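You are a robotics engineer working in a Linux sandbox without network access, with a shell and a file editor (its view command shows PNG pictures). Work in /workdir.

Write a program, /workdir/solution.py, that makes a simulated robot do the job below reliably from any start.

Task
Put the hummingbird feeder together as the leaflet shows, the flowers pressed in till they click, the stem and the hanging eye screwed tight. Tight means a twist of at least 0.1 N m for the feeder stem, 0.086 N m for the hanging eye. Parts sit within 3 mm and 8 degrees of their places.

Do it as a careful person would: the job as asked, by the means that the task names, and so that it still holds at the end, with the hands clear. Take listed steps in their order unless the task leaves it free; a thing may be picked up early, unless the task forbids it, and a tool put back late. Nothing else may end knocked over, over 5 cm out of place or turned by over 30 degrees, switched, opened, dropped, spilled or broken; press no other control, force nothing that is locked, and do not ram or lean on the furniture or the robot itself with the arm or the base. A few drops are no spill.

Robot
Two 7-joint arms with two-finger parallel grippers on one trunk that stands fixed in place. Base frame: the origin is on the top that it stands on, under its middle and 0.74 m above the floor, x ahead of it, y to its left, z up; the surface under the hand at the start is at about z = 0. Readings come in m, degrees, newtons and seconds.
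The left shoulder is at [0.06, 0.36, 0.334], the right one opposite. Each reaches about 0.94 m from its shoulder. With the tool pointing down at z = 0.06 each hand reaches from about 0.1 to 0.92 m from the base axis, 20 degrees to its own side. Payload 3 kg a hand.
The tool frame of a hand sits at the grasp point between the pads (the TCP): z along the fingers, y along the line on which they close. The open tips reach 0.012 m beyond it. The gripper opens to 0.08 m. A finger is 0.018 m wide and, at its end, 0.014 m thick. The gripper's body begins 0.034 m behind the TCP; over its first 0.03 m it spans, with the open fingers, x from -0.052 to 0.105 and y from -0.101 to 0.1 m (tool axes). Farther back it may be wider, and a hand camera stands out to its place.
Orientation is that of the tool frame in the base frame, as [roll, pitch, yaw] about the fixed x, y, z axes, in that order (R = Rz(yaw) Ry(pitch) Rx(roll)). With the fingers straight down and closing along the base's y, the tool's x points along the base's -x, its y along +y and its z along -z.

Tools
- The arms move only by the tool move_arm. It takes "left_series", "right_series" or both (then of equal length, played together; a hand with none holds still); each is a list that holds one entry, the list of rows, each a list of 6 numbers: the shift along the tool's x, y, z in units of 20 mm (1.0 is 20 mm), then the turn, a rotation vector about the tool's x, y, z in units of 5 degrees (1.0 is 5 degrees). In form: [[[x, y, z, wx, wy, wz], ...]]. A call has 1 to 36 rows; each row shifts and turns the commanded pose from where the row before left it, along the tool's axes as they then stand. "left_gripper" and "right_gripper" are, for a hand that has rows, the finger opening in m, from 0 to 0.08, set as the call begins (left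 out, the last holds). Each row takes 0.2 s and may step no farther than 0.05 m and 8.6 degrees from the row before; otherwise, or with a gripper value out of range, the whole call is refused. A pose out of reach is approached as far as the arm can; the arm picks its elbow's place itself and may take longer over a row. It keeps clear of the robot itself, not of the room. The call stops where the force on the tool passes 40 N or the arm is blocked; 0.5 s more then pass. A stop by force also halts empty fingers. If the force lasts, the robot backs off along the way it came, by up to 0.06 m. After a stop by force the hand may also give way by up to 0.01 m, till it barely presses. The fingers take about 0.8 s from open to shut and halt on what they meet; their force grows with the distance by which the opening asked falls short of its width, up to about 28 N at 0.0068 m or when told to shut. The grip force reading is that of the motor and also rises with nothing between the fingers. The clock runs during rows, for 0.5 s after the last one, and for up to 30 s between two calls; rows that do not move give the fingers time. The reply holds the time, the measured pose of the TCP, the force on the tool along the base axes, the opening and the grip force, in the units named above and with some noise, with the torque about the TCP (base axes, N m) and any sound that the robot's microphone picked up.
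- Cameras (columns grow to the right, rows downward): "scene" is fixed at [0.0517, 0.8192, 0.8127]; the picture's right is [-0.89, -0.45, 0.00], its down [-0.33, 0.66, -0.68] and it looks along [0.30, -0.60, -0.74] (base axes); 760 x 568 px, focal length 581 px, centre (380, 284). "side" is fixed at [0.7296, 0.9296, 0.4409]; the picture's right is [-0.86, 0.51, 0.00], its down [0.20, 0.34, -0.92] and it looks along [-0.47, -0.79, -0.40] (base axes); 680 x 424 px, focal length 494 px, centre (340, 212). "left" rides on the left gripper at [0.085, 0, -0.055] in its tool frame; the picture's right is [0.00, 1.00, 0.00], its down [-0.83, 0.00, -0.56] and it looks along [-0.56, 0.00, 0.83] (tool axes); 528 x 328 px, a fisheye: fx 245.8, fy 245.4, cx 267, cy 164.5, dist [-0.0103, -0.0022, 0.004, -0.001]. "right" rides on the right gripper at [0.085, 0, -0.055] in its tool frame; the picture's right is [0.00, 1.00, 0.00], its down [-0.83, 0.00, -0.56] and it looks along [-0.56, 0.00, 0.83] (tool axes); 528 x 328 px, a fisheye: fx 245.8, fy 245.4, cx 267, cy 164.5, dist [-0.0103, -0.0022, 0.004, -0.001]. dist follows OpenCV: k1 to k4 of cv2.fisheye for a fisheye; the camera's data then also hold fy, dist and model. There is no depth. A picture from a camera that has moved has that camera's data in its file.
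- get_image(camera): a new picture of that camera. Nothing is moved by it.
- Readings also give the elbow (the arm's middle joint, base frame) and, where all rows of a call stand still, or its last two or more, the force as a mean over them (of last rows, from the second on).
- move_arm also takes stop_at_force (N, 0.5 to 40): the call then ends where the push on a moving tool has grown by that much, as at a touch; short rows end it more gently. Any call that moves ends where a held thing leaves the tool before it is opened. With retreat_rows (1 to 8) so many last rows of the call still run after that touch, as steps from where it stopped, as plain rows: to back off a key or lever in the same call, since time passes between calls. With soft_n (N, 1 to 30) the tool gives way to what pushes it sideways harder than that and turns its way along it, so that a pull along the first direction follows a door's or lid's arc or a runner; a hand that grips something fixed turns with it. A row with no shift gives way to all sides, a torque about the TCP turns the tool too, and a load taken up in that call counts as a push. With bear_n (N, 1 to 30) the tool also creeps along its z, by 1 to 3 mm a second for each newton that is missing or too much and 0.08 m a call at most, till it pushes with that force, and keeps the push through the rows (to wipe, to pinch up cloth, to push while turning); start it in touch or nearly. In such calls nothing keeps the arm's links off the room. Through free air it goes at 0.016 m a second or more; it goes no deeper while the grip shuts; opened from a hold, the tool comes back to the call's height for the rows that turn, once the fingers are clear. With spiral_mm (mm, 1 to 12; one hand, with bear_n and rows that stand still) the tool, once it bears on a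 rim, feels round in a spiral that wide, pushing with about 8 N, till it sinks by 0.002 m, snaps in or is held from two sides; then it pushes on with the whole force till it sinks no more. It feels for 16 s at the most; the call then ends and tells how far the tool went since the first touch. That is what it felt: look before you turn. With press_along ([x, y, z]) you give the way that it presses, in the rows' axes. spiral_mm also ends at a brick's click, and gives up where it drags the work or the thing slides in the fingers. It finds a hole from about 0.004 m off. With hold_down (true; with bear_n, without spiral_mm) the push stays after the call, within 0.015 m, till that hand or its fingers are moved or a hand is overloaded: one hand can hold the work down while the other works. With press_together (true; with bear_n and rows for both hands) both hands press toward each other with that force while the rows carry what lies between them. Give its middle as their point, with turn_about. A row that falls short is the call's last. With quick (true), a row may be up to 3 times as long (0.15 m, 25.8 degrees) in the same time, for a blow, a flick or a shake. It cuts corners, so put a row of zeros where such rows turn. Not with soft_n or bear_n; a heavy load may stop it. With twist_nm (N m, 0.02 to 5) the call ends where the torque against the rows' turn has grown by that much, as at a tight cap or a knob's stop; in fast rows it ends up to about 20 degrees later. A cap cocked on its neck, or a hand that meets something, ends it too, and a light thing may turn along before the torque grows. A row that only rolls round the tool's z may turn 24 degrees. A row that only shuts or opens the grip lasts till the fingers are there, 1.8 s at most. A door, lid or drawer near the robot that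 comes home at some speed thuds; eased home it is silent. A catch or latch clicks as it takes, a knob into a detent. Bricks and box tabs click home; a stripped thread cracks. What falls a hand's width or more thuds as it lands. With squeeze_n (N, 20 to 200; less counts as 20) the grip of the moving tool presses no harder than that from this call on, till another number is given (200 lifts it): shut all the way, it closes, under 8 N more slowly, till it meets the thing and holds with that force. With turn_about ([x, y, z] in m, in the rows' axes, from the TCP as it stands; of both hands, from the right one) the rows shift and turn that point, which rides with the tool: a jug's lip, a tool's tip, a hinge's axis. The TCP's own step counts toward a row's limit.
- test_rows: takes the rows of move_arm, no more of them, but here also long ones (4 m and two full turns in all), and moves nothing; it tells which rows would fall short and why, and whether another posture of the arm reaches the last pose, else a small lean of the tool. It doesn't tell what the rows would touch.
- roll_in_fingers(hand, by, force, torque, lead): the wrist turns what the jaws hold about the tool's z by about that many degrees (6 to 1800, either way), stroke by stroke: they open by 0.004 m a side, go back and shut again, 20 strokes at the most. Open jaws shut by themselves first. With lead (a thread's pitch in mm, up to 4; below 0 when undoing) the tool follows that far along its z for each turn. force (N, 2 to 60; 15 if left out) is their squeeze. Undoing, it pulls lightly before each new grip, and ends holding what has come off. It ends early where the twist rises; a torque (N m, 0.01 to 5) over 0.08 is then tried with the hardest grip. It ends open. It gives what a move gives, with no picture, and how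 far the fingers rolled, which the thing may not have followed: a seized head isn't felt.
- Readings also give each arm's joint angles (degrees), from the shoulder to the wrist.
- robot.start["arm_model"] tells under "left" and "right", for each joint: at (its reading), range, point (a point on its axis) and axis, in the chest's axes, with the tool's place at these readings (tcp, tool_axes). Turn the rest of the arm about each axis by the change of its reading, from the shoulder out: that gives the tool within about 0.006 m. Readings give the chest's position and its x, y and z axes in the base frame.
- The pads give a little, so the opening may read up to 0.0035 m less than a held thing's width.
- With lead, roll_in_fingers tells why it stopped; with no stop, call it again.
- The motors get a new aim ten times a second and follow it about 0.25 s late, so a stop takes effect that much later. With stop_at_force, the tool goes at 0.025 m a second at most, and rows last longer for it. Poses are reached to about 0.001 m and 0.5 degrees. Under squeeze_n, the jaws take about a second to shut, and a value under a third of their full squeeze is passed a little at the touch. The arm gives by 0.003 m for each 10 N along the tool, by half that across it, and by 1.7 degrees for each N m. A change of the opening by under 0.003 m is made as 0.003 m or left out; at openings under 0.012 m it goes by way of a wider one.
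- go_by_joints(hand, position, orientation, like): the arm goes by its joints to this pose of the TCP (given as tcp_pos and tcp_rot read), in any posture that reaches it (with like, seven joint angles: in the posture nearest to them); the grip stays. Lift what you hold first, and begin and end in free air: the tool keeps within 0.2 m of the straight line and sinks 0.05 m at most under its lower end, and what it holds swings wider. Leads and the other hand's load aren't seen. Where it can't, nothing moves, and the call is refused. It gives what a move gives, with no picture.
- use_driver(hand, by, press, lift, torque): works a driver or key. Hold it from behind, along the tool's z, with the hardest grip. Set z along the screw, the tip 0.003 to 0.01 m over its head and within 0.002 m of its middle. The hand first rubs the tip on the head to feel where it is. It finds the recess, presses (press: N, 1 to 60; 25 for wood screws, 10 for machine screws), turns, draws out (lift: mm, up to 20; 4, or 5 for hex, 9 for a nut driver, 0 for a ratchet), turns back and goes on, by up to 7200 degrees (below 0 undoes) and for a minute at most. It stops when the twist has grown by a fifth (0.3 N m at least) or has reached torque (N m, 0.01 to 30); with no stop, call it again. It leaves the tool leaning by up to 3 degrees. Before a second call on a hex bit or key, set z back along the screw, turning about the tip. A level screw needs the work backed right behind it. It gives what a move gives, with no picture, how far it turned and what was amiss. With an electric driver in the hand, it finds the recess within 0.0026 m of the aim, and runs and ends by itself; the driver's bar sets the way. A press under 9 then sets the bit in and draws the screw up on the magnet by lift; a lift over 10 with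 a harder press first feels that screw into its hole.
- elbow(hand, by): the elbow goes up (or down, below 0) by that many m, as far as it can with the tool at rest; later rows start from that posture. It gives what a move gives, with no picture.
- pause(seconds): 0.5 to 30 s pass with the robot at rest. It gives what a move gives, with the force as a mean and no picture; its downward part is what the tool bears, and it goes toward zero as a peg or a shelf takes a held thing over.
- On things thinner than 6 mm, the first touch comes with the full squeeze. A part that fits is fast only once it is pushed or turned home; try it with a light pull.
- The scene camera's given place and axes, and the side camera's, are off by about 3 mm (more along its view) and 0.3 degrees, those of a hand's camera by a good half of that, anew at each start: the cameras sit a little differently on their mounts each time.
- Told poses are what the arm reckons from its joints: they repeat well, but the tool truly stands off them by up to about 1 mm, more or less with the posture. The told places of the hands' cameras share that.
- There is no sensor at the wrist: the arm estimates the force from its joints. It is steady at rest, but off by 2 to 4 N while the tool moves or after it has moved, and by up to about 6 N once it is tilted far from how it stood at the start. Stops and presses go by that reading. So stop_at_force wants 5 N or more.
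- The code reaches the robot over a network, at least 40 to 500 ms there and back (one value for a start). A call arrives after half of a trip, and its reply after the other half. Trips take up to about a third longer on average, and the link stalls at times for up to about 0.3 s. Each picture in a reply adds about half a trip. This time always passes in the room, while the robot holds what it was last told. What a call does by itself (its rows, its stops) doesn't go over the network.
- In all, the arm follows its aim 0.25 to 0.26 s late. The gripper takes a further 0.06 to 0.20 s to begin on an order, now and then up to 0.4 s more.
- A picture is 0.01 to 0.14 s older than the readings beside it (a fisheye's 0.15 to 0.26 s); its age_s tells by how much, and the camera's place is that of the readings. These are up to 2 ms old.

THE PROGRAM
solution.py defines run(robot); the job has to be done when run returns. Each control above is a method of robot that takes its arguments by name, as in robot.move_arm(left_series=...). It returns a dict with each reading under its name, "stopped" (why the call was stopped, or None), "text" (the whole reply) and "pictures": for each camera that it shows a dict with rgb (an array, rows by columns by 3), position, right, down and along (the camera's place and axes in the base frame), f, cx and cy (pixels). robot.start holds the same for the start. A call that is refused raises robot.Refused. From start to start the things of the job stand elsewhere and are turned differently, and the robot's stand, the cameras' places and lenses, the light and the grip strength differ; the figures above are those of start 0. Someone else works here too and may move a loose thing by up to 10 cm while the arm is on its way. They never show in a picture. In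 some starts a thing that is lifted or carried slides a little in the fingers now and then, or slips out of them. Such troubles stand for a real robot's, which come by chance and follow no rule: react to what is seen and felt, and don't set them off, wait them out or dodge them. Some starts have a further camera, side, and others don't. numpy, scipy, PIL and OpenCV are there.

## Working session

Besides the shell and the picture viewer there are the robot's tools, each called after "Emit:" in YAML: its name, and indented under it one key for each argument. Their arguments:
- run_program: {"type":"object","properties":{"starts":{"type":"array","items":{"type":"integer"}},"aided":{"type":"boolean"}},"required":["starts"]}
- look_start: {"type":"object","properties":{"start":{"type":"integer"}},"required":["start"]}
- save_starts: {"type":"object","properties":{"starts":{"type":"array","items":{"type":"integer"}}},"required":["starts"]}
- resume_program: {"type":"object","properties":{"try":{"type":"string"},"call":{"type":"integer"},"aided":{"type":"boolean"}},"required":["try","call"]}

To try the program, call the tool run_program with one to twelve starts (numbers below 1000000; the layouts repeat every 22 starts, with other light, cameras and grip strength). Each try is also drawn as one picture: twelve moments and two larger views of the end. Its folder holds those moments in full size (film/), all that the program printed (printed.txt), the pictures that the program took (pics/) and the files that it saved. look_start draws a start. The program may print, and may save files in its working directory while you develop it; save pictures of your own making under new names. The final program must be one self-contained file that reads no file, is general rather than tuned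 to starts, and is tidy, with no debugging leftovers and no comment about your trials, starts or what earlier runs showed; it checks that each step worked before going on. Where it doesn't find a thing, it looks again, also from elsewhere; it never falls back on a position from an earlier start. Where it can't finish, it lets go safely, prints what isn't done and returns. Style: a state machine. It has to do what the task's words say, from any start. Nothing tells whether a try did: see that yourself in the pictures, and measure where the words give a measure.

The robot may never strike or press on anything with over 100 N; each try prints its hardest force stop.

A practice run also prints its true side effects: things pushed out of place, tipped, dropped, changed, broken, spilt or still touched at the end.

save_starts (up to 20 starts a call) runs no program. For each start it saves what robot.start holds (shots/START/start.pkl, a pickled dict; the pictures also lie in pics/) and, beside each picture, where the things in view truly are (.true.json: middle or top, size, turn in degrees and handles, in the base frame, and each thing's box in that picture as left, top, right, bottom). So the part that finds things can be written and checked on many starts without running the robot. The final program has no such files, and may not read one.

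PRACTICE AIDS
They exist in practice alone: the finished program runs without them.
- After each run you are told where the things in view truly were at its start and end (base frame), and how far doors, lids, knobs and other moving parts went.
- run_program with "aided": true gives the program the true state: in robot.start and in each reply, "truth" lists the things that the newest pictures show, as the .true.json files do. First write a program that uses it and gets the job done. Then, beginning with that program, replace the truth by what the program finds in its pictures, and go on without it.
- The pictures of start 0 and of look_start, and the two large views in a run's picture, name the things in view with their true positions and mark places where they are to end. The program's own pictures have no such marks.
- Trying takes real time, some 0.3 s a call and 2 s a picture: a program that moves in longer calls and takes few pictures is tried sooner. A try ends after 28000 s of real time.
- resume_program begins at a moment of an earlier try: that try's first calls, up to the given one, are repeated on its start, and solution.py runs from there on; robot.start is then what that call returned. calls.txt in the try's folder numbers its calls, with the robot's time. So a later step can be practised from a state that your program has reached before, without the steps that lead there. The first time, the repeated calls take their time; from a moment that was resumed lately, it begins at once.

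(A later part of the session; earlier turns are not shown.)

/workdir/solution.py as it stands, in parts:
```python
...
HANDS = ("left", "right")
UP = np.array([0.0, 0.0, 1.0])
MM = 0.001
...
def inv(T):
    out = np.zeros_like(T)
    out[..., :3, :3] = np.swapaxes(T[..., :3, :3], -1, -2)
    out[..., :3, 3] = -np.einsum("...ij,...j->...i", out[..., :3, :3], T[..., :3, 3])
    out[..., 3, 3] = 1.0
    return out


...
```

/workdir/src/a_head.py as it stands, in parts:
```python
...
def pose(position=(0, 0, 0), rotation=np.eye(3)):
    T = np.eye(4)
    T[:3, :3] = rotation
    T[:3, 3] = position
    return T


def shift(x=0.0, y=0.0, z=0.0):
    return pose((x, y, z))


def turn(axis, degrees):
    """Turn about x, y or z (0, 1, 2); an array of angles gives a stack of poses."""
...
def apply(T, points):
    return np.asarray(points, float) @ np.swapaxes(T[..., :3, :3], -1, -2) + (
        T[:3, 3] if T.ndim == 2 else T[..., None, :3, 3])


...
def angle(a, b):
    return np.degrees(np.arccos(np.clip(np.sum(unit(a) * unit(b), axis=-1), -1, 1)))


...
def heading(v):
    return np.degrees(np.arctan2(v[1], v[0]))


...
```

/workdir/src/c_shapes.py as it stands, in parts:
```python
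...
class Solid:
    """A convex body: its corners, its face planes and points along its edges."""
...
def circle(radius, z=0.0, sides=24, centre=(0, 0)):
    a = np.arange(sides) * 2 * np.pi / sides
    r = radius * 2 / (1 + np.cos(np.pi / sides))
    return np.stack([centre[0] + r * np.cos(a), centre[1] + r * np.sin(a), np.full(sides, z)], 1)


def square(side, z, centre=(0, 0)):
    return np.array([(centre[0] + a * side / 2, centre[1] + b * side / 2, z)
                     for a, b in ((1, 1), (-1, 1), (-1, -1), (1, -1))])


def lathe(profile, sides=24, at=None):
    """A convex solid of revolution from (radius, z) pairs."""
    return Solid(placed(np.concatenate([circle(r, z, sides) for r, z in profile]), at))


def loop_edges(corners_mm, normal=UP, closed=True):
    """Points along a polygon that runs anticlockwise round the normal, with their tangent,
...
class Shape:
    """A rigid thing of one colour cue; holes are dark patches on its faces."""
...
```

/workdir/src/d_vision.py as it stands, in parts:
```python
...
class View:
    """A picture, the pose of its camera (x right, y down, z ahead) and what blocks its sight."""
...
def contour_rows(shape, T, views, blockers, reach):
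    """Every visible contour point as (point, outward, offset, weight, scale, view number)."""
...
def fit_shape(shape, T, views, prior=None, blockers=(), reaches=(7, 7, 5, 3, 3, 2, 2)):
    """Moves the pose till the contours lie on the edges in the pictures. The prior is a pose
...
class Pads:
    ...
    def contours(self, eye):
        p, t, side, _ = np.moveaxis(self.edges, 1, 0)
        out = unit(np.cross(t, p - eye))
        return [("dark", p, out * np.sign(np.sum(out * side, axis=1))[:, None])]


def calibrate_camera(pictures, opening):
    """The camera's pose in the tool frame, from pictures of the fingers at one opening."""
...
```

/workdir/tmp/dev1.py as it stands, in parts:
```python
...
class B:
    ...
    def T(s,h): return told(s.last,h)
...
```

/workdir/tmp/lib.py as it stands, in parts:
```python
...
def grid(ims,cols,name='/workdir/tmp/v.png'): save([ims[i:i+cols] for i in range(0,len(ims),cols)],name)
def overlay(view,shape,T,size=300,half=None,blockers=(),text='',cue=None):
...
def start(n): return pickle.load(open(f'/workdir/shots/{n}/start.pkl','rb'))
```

```bash
cd /workdir; cat > tmp/shapefit.py <<'E'
exec(open('tmp/lib.py').read())
S6=pickle.load(open('runs/006_start17/shots.pkl','rb'));S4=pickle.load(open('runs/004_start0/shots.pkl','rb'))
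CAL={(4,h):calibrate_camera([start(0)['pictures'][h]],0.0801)[0] for h in HANDS}
CAL.update({(6,h):calibrate_camera([start(17)['pictures'][h]],0.0801)[0] for h in HANDS})
def fingers(g): return Shape('dark',[box((-11,11),(s*g*500,s*(g*500+w)),z) for s in(-1,1) for w,z in((15,(-7,13)),(30,(-36,-7)))],spacing=20)
def V(k):
    if k in S4 and not k.startswith(('cover','basin','stem_')): s=S4[k];T=pose(*s['pose']);C=CAL[4,s['hand']];g=0.08
    else: s=S6[k];T=s['pose'][s['hand']];C=CAL[6,s['hand']];g=s['gap'][s['hand']]
    return View(s['pic'],T@C,[(fingers(g),T)])
def shapefit(make,p0,names,insts,iters=4,sig=1.0,show=None):
    p=np.array(p0,float); insts=[list(i) for i in insts]
    for it in range(iters):
        sh=make(*p); pert=[make(*(p+0.2*np.eye(len(p))[k])) for k in range(len(p))]
        nv=sum(len(i[1]) for i in insts); N=len(p)+6*len(insts)+3*nv
        A=[];b=[];W=[];c0=len(p)+6*len(insts)
        for ii,I in enumerate(insts):
            f=fit_shape(sh,I[0],I[1],I[2] if len(I)>2 else None,reaches=(7,7,5,3,2,2) if it==0 else (2,2)); I[0]=T=f.T
            if it==iters-1: print('inst',ii,T[:3,3]*1000,'tilt %.1f yaw %.1f sup %.2f'%(angle(T[:3,2],UP),heading(T[:3,0]),f.support))
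            for v in I[1]:
                rows=contour_rows(sh,T,[v],(),2); J=np.zeros((len(rows),N))
                P,O,off,w,sc=rows[:,:3],rows[:,3:6],rows[:,6],rows[:,7],rows[:,8]
                for k,s2 in enumerate(pert):
                    r2=np.concatenate([np.hstack([apply(T,a),o@T[:3,:3].T]) for _,a,o in s2.contours(apply(inv(T),v.eye))])
                    d,j=cKDTree(np.hstack([r2[:,:3],r2[:,3:]*0.004])).query(np.hstack([P,O*0.004]))
                    J[:,k]=np.where(d<0.0015,np.clip(np.sum((r2[j,:3]-P)*O,1)/0.2,-0.0015,0.0015),0)*sc
                J[:,len(p)+6*ii:len(p)+6*ii+6]=np.hstack([O,np.cross(P-apply(T,sh.middle),O)*20])*sc[:,None]*1e-3
                J[:,c0:c0+3]=O*sc[:,None]*1e-3; c0+=3
                A.append(J);b.append(off);W.append(w)
        A,b,W=np.concatenate(A),np.concatenate(b),np.concatenate(W)
        L=np.r_[np.full(len(p),1/sig),np.full(6*len(insts),0.1),np.full(3*nv,1/0.15)]**2; x=np.zeros(N)
        for _ in range(5):
            w=W/(1+((b-A@x)/0.5)**2)/0.8**2; H=A.T@(A*w[:,None])+np.diag(L); x=np.linalg.solve(H,A.T@(w*b))
        p+=x[:len(p)]
    sd=np.sqrt(np.diag(np.linalg.inv(H)))
    print(' '.join(f'{n}={a:.2f}({s:.2f})' for n,a,s in zip(names.split(),p,sd)),'| med res %.2f px, view offs %.2f'%(np.median(np.abs((b-A@x)[W>0.5])),x[-3*nv:].std()))
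    sh=make(*p)
    return [overlay(v,sh,I[0],240) for I in insts for v in I[1]]
def best(sh,Ts,views): return max((fit_shape(sh,T,views) for T in Ts),key=lambda f:f.support).T
def at(c,R,m): return pose(np.array(c)-R[:3,:3]@(np.array(m)*MM),R[:3,:3])
E
cat > tmp/t2.py <<'E'
exec(open('tmp/shapefit.py').read())
ims=[]
def perch(pg,pz,hw,top,bx,bz,aw,az0,az1,br,bl): return Shape('red',[box((-pg,pg),(-pg,pg),(0,pz)),box((-hw,hw),(-hw,hw),(pz,top)),box((hw,bx),(-aw,aw),(az0,az1)),lathe([(br,-bl),(br,bl)],12,shift(bx,0,bz)@turn(0,90))])
v1=[V(f'perch36_{k}') for k in (4,5,6,7,8,9)]
T1=best(PERCH,[at([0.407,-0.385,0.009],turn(2,y)@turn(1,36),[14,0,18]) for y in (-134,46,-44,136)],v1)
v2=[V(f'perch90_{k}') for k in range(8)]
T2=best(PERCH,[at([0.343,-0.387,0.014],turn(2,y)@turn(0,90*s)@turn(2,23*s),[14,0,18]) for y in range(0,360,20) for s in(1,-1)],v2[2:])
ims+=shapefit(perch,[4,18,6,36,31,21,3,18,24,2.8,22],'pg pz hw top bx bz aw az0 az1 br bl',[(T1,v1),(T2,v2[2:])])
def flower(pr,pz,dz,nr,top,x1,y1,x2,y2,x3,y3,hr):
    P=np.array([(x,s*y,z) for x,y in((0,3),(x1,y1),(x2,y2),(x3,y3)) for s in(-1,1) for z in(pz,dz)])
    return Shape('yellow',[lathe([(pr,0),(pr,pz)],16),lathe([(nr,dz),(nr,top-1),(nr-1,top)],16),*(Solid(apply(turn(2,a),P)) for a in range(0,360,60))],[loop_edges(circle(hr,top,10))])
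v1=[V(f'flower0_{k}') for k in range(4)]
T1=best(FLOWER,[pose([0.424,-0.007,0])@turn(2,y) for y in range(0,60,15)],v1)
ims+=shapefit(flower,[4,10,12.5,6.5,24,10.2,5.8,13.6,2.9,15.1,0.9,1.8],'pr pz dz nr top x1 y1 x2 y2 x3 y3 hr',[(T1,v1)])
def eye(nr,nz,rz,R,r,ch):
    RP=np.concatenate([apply(turn(1,a),circle(r,0,8,(R,0))) for a in(-11.25,11.25)])
    return Shape('brass',[lathe([(nr,0),(nr,nz-ch),(nr-ch,nz)]),*(Solid(apply(shift(z=rz)@turn(1,a),RP)) for a in np.arange(-225,46,22.5))])
v1=[V(f'eye_{k}') for k in range(10)]
T1=best(EYE,[at([0.567,0.463,0.012],turn(2,y)@turn(0,90),[0,0,19.5]) for y in range(0,360,45)],v1[:4])
ims+=shapefit(eye,[12.6,16,26.8,10.2,2.2,1],'nr nz rz R r ch',[(T1,v1)])
def bead(r0,r1,z1,z2,r2,top): return Shape('teal',[lathe([(r0,0),(r1,z1),(r1,z2),(r2,top)])])
ims+=shapefit(bead,[8.5,12.2,6,12,8.5,18],'r0 r1 z1 z2 r2 top',[(pose([0.464,0.543,0]),[V(f'bead_{k}') for k in range(4)])])
def moat(r0,r1,top,hr): return Shape('green',[lathe([(r0,0),(r1,top)],36)],[loop_edges(circle(hr,top,16))],5)
ims+=shapefit(moat,[25,25,30,3.5],'r0 r1 top hr',[(pose([0.287,0.542,0]),[V(f'moat_{k}') for k in range(4)])])
def guard(r,z0,hr): return Shape('red',[lathe([(r,z0),(r,48)],32)],[loop_edges(circle(hr,48,16))],7)
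ims+=shapefit(guard,[14.2,28,3.5],'r z0 hr',[(pose([0.411,0.348,0]),[V(f'guard_{k}') for k in range(4)])])
def cover(R,t,r,top,sq,pr,PR): return Shape('red',[lathe([(R,0),(R,t)],64),lathe([(r,t),(r,top)],32)],[loop_edges(square(sq,top)),*(loop_edges(apply(Q,circle(pr,t,16,(PR,0)))) for Q in QUARTERS)],20)
ims+=shapefit(cover,[76,8,17,22,16.6,4.3,52.5],'R t r top sq pr PR',[(pose([0.365,0.3,0])@turn(2,-173),[V(f'cover_{k}') for k in (0,1,2,4)])])
def stem(nr,nz,sr,cr,c0,c1,rr,tz,tr): return Shape('brass',[lathe([(nr,0),(nr,nz-1),(nr-1,nz)]),lathe([(sr,nz),(sr,c0)],16),lathe([(cr,c0),(cr,c1)]),lathe([(rr,c1),(rr,tz)],12),lathe([(tr,tz),(tr,150)],12)])
ims+=shapefit(stem,[12.6,16,6,11,70,73.5,3,142,2.5],'nr nz sr cr c0 c1 rr tz tr',[(pose([0.386,-0.2,0.006]),[V(k) for k in('stemtop_0','stemtop_1','stemtop_2','stembase_0')]),(pose([0.408,-0.169,0.27]),[V('stem_0'),V('stem_1')])])
grid(ims,8)
E
python3 tmp/t2.py
```

```text
inst 0 [ 421.152 -370.662    2.928] tilt 35.6 yaw -134.1 sup 0.87
inst 1 [ 325.828 -377.062    8.6  ] tilt 89.6 yaw 23.7 sup 0.87
pg=4.22(0.03) pz=16.97(0.11) hw=6.13(0.02) top=34.39(0.09) bx=29.92(0.04) bz=21.67(0.09) aw=2.87(0.04) az0=18.82(0.10) az1=24.63(0.10) br=2.90(0.02) bl=22.02(0.07) | med res 0.26 px, view offs 0.09
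inst 0 [424.966  -6.673   0.936] tilt 0.4 yaw 19.5 sup 0.78
pr=3.95(0.42) pz=10.09(0.42) dz=10.17(0.42) nr=6.79(0.08) top=23.00(0.41) x1=10.17(0.70) y1=6.80(0.63) x2=15.13(0.39) y2=2.37(0.38) x3=15.92(0.09) y3=0.87(0.33) hr=1.81(0.08) | med res 0.25 px, view offs 0.11
inst 0 [553.47  448.919  12.117] tilt 90.3 yaw 134.6 sup 0.72
nr=11.97(0.03) nz=13.89(0.11) rz=24.66(0.06) R=10.95(0.03) r=2.07(0.02) ch=0.66(0.16) | med res 0.43 px, view offs 0.09
inst 0 [462.784 542.827   2.936] tilt 9.3 yaw 1.3 sup 0.82
r0=10.83(0.17) r1=12.44(0.06) z1=5.93(0.43) z2=9.71(0.35) r2=8.43(0.26) top=15.99(0.39) | med res 0.30 px, view offs 0.09
inst 0 [287.094 542.011  -1.319] tilt 1.4 yaw -2.0 sup 0.74
r0=25.18(0.09) r1=26.21(0.05) top=28.70(0.19) hr=3.40(0.11) | med res 0.28 px, view offs 0.14
inst 0 [411.102 348.003  -0.113] tilt 0.5 yaw 34.6 sup 0.95
r=14.90(0.04) z0=28.54(0.14) hr=3.51(0.07) | med res 0.09 px, view offs 0.06
inst 0 [365.803 299.883   0.279] tilt 0.1 yaw -173.4 sup 0.95
R=76.34(0.12) t=6.04(0.29) r=17.00(1.00) top=21.96(0.27) sq=16.87(0.08) pr=4.45(0.04) PR=52.92(0.09) | med res 0.18 px, view offs 0.10
inst 0 [ 386.211 -200.062    5.468] tilt 0.0 yaw -27.6 sup 0.78
inst 1 [ 407.544 -166.121  270.196] tilt 2.4 yaw 58.7 sup 0.60
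nr=12.98(0.08) nz=16.50(0.24) sr=5.79(0.05) cr=10.68(0.08) c0=68.85(0.22) c1=72.18(0.19) rr=2.81(0.03) tz=141.55(0.25) tr=2.49(0.07) | med res 0.26 px, view offs 0.07
```

View /workdir/tmp/v.png

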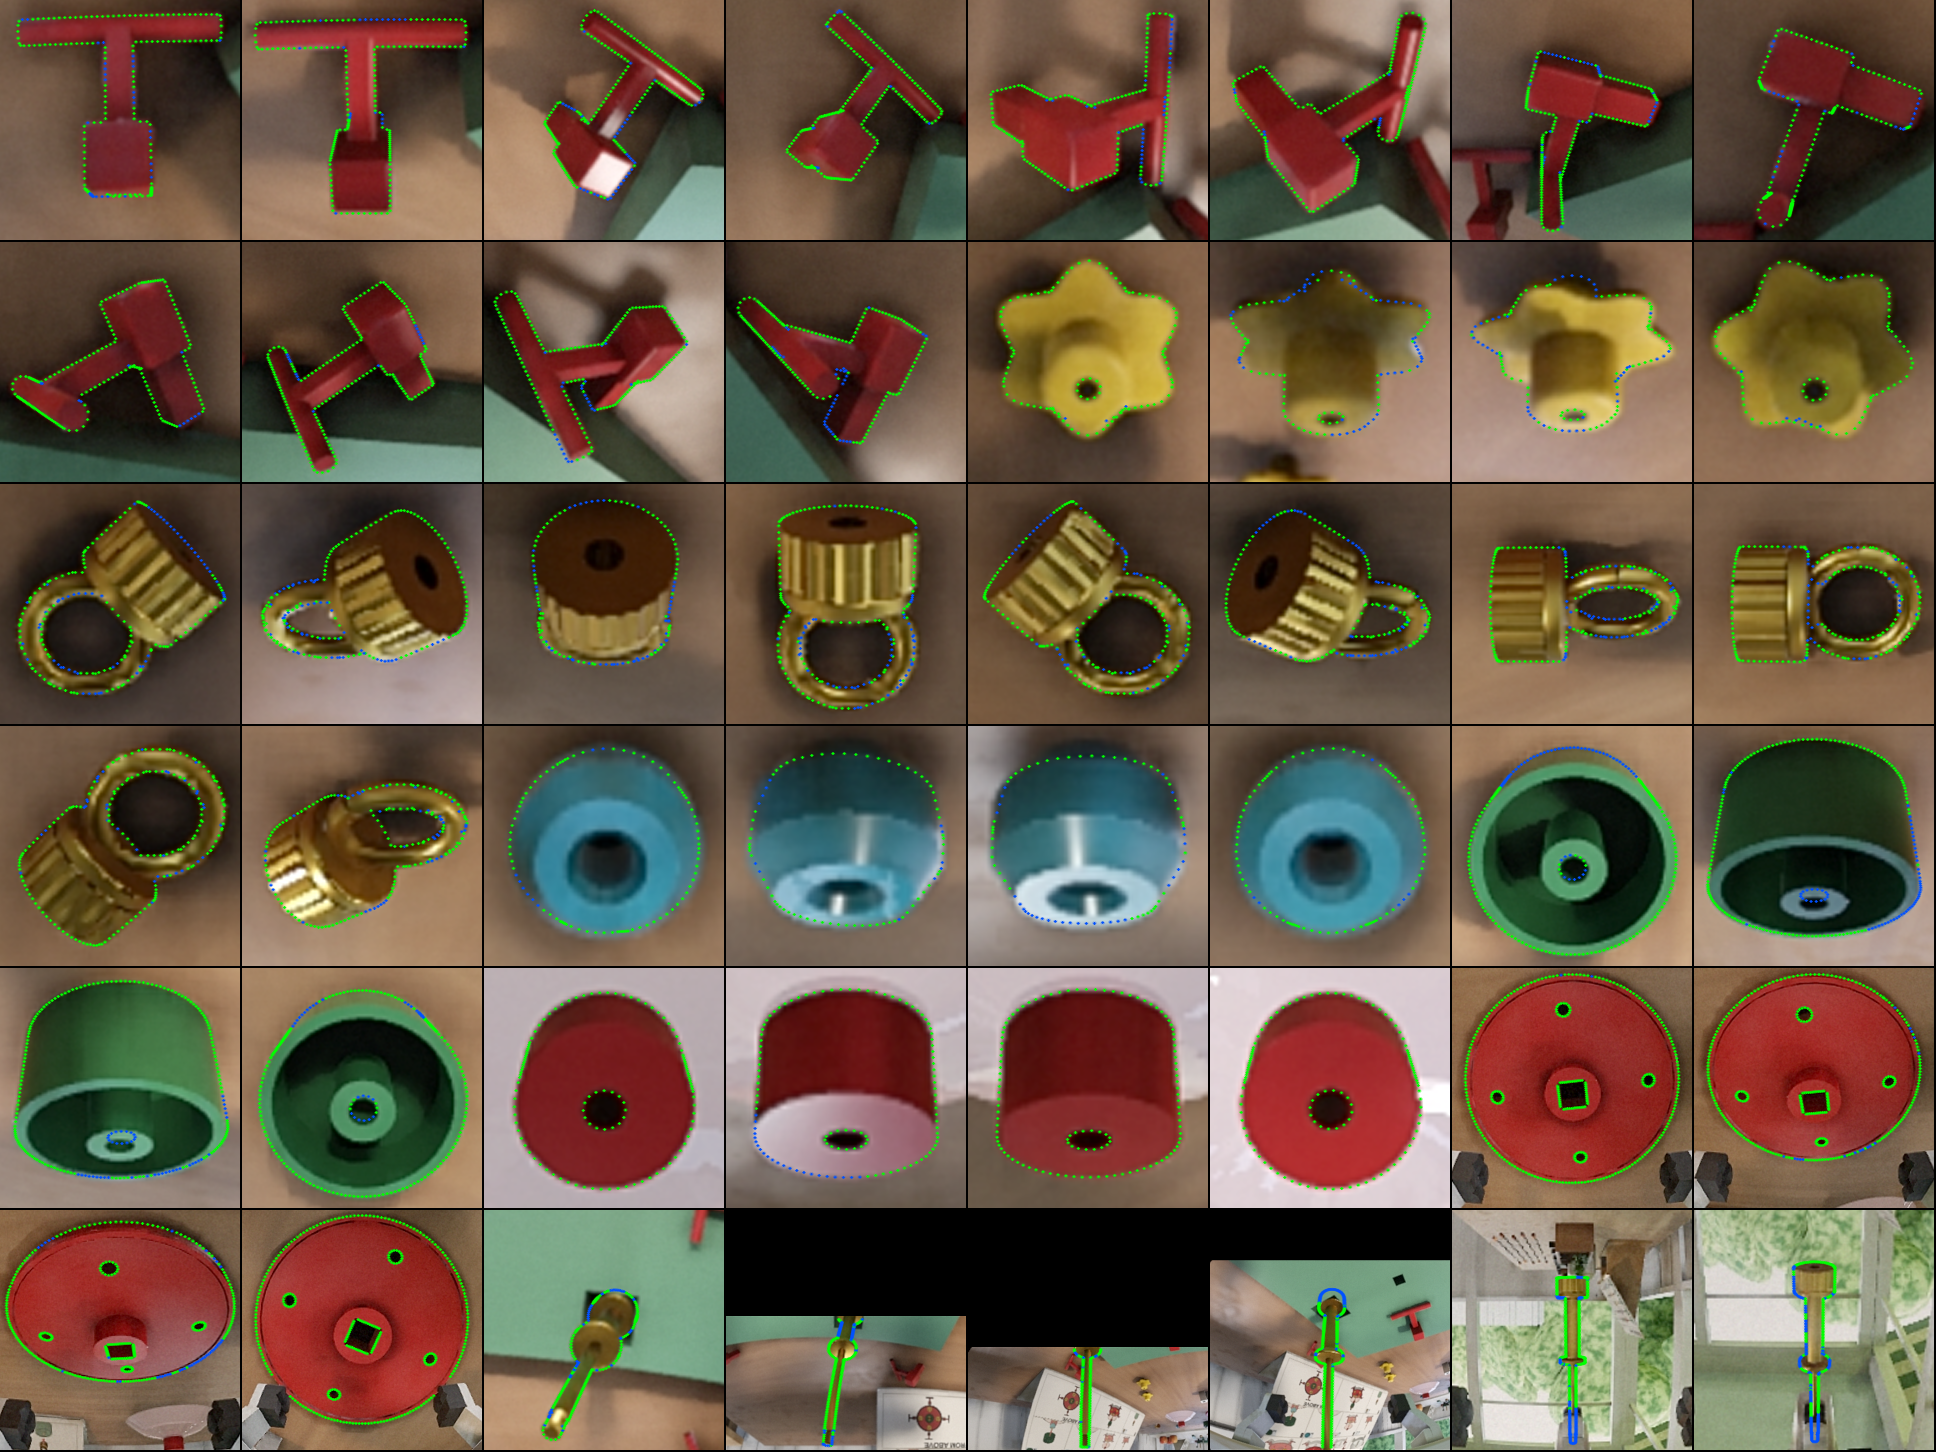

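```bash
cd /workdir; ls; wc -l src/*.py tmp/*.py; ls runs
```

```text
pics
runs
shots
solution.py
src
start0
tmp
  102 src/a_head.py
   97 src/b_kin.py
  199 src/c_shapes.py
  226 src/d_vision.py
   77 tmp/dev1.py
   62 tmp/explore1.py
   12 tmp/leaf.py
   25 tmp/lib.py
   15 tmp/m1.py
   20 tmp/m2.py
   18 tmp/m3.py
   30 tmp/meas.py
   12 tmp/mont.py
   18 tmp/ortho.py
   39 tmp/shapefit.py
   19 tmp/t1.py
   31 tmp/t2.py
   17 tmp/tk.py
   11 tmp/tr.py
   15 tmp/view.py
 1045 total
003_start4
004_start0
005_start0
006_start17
```

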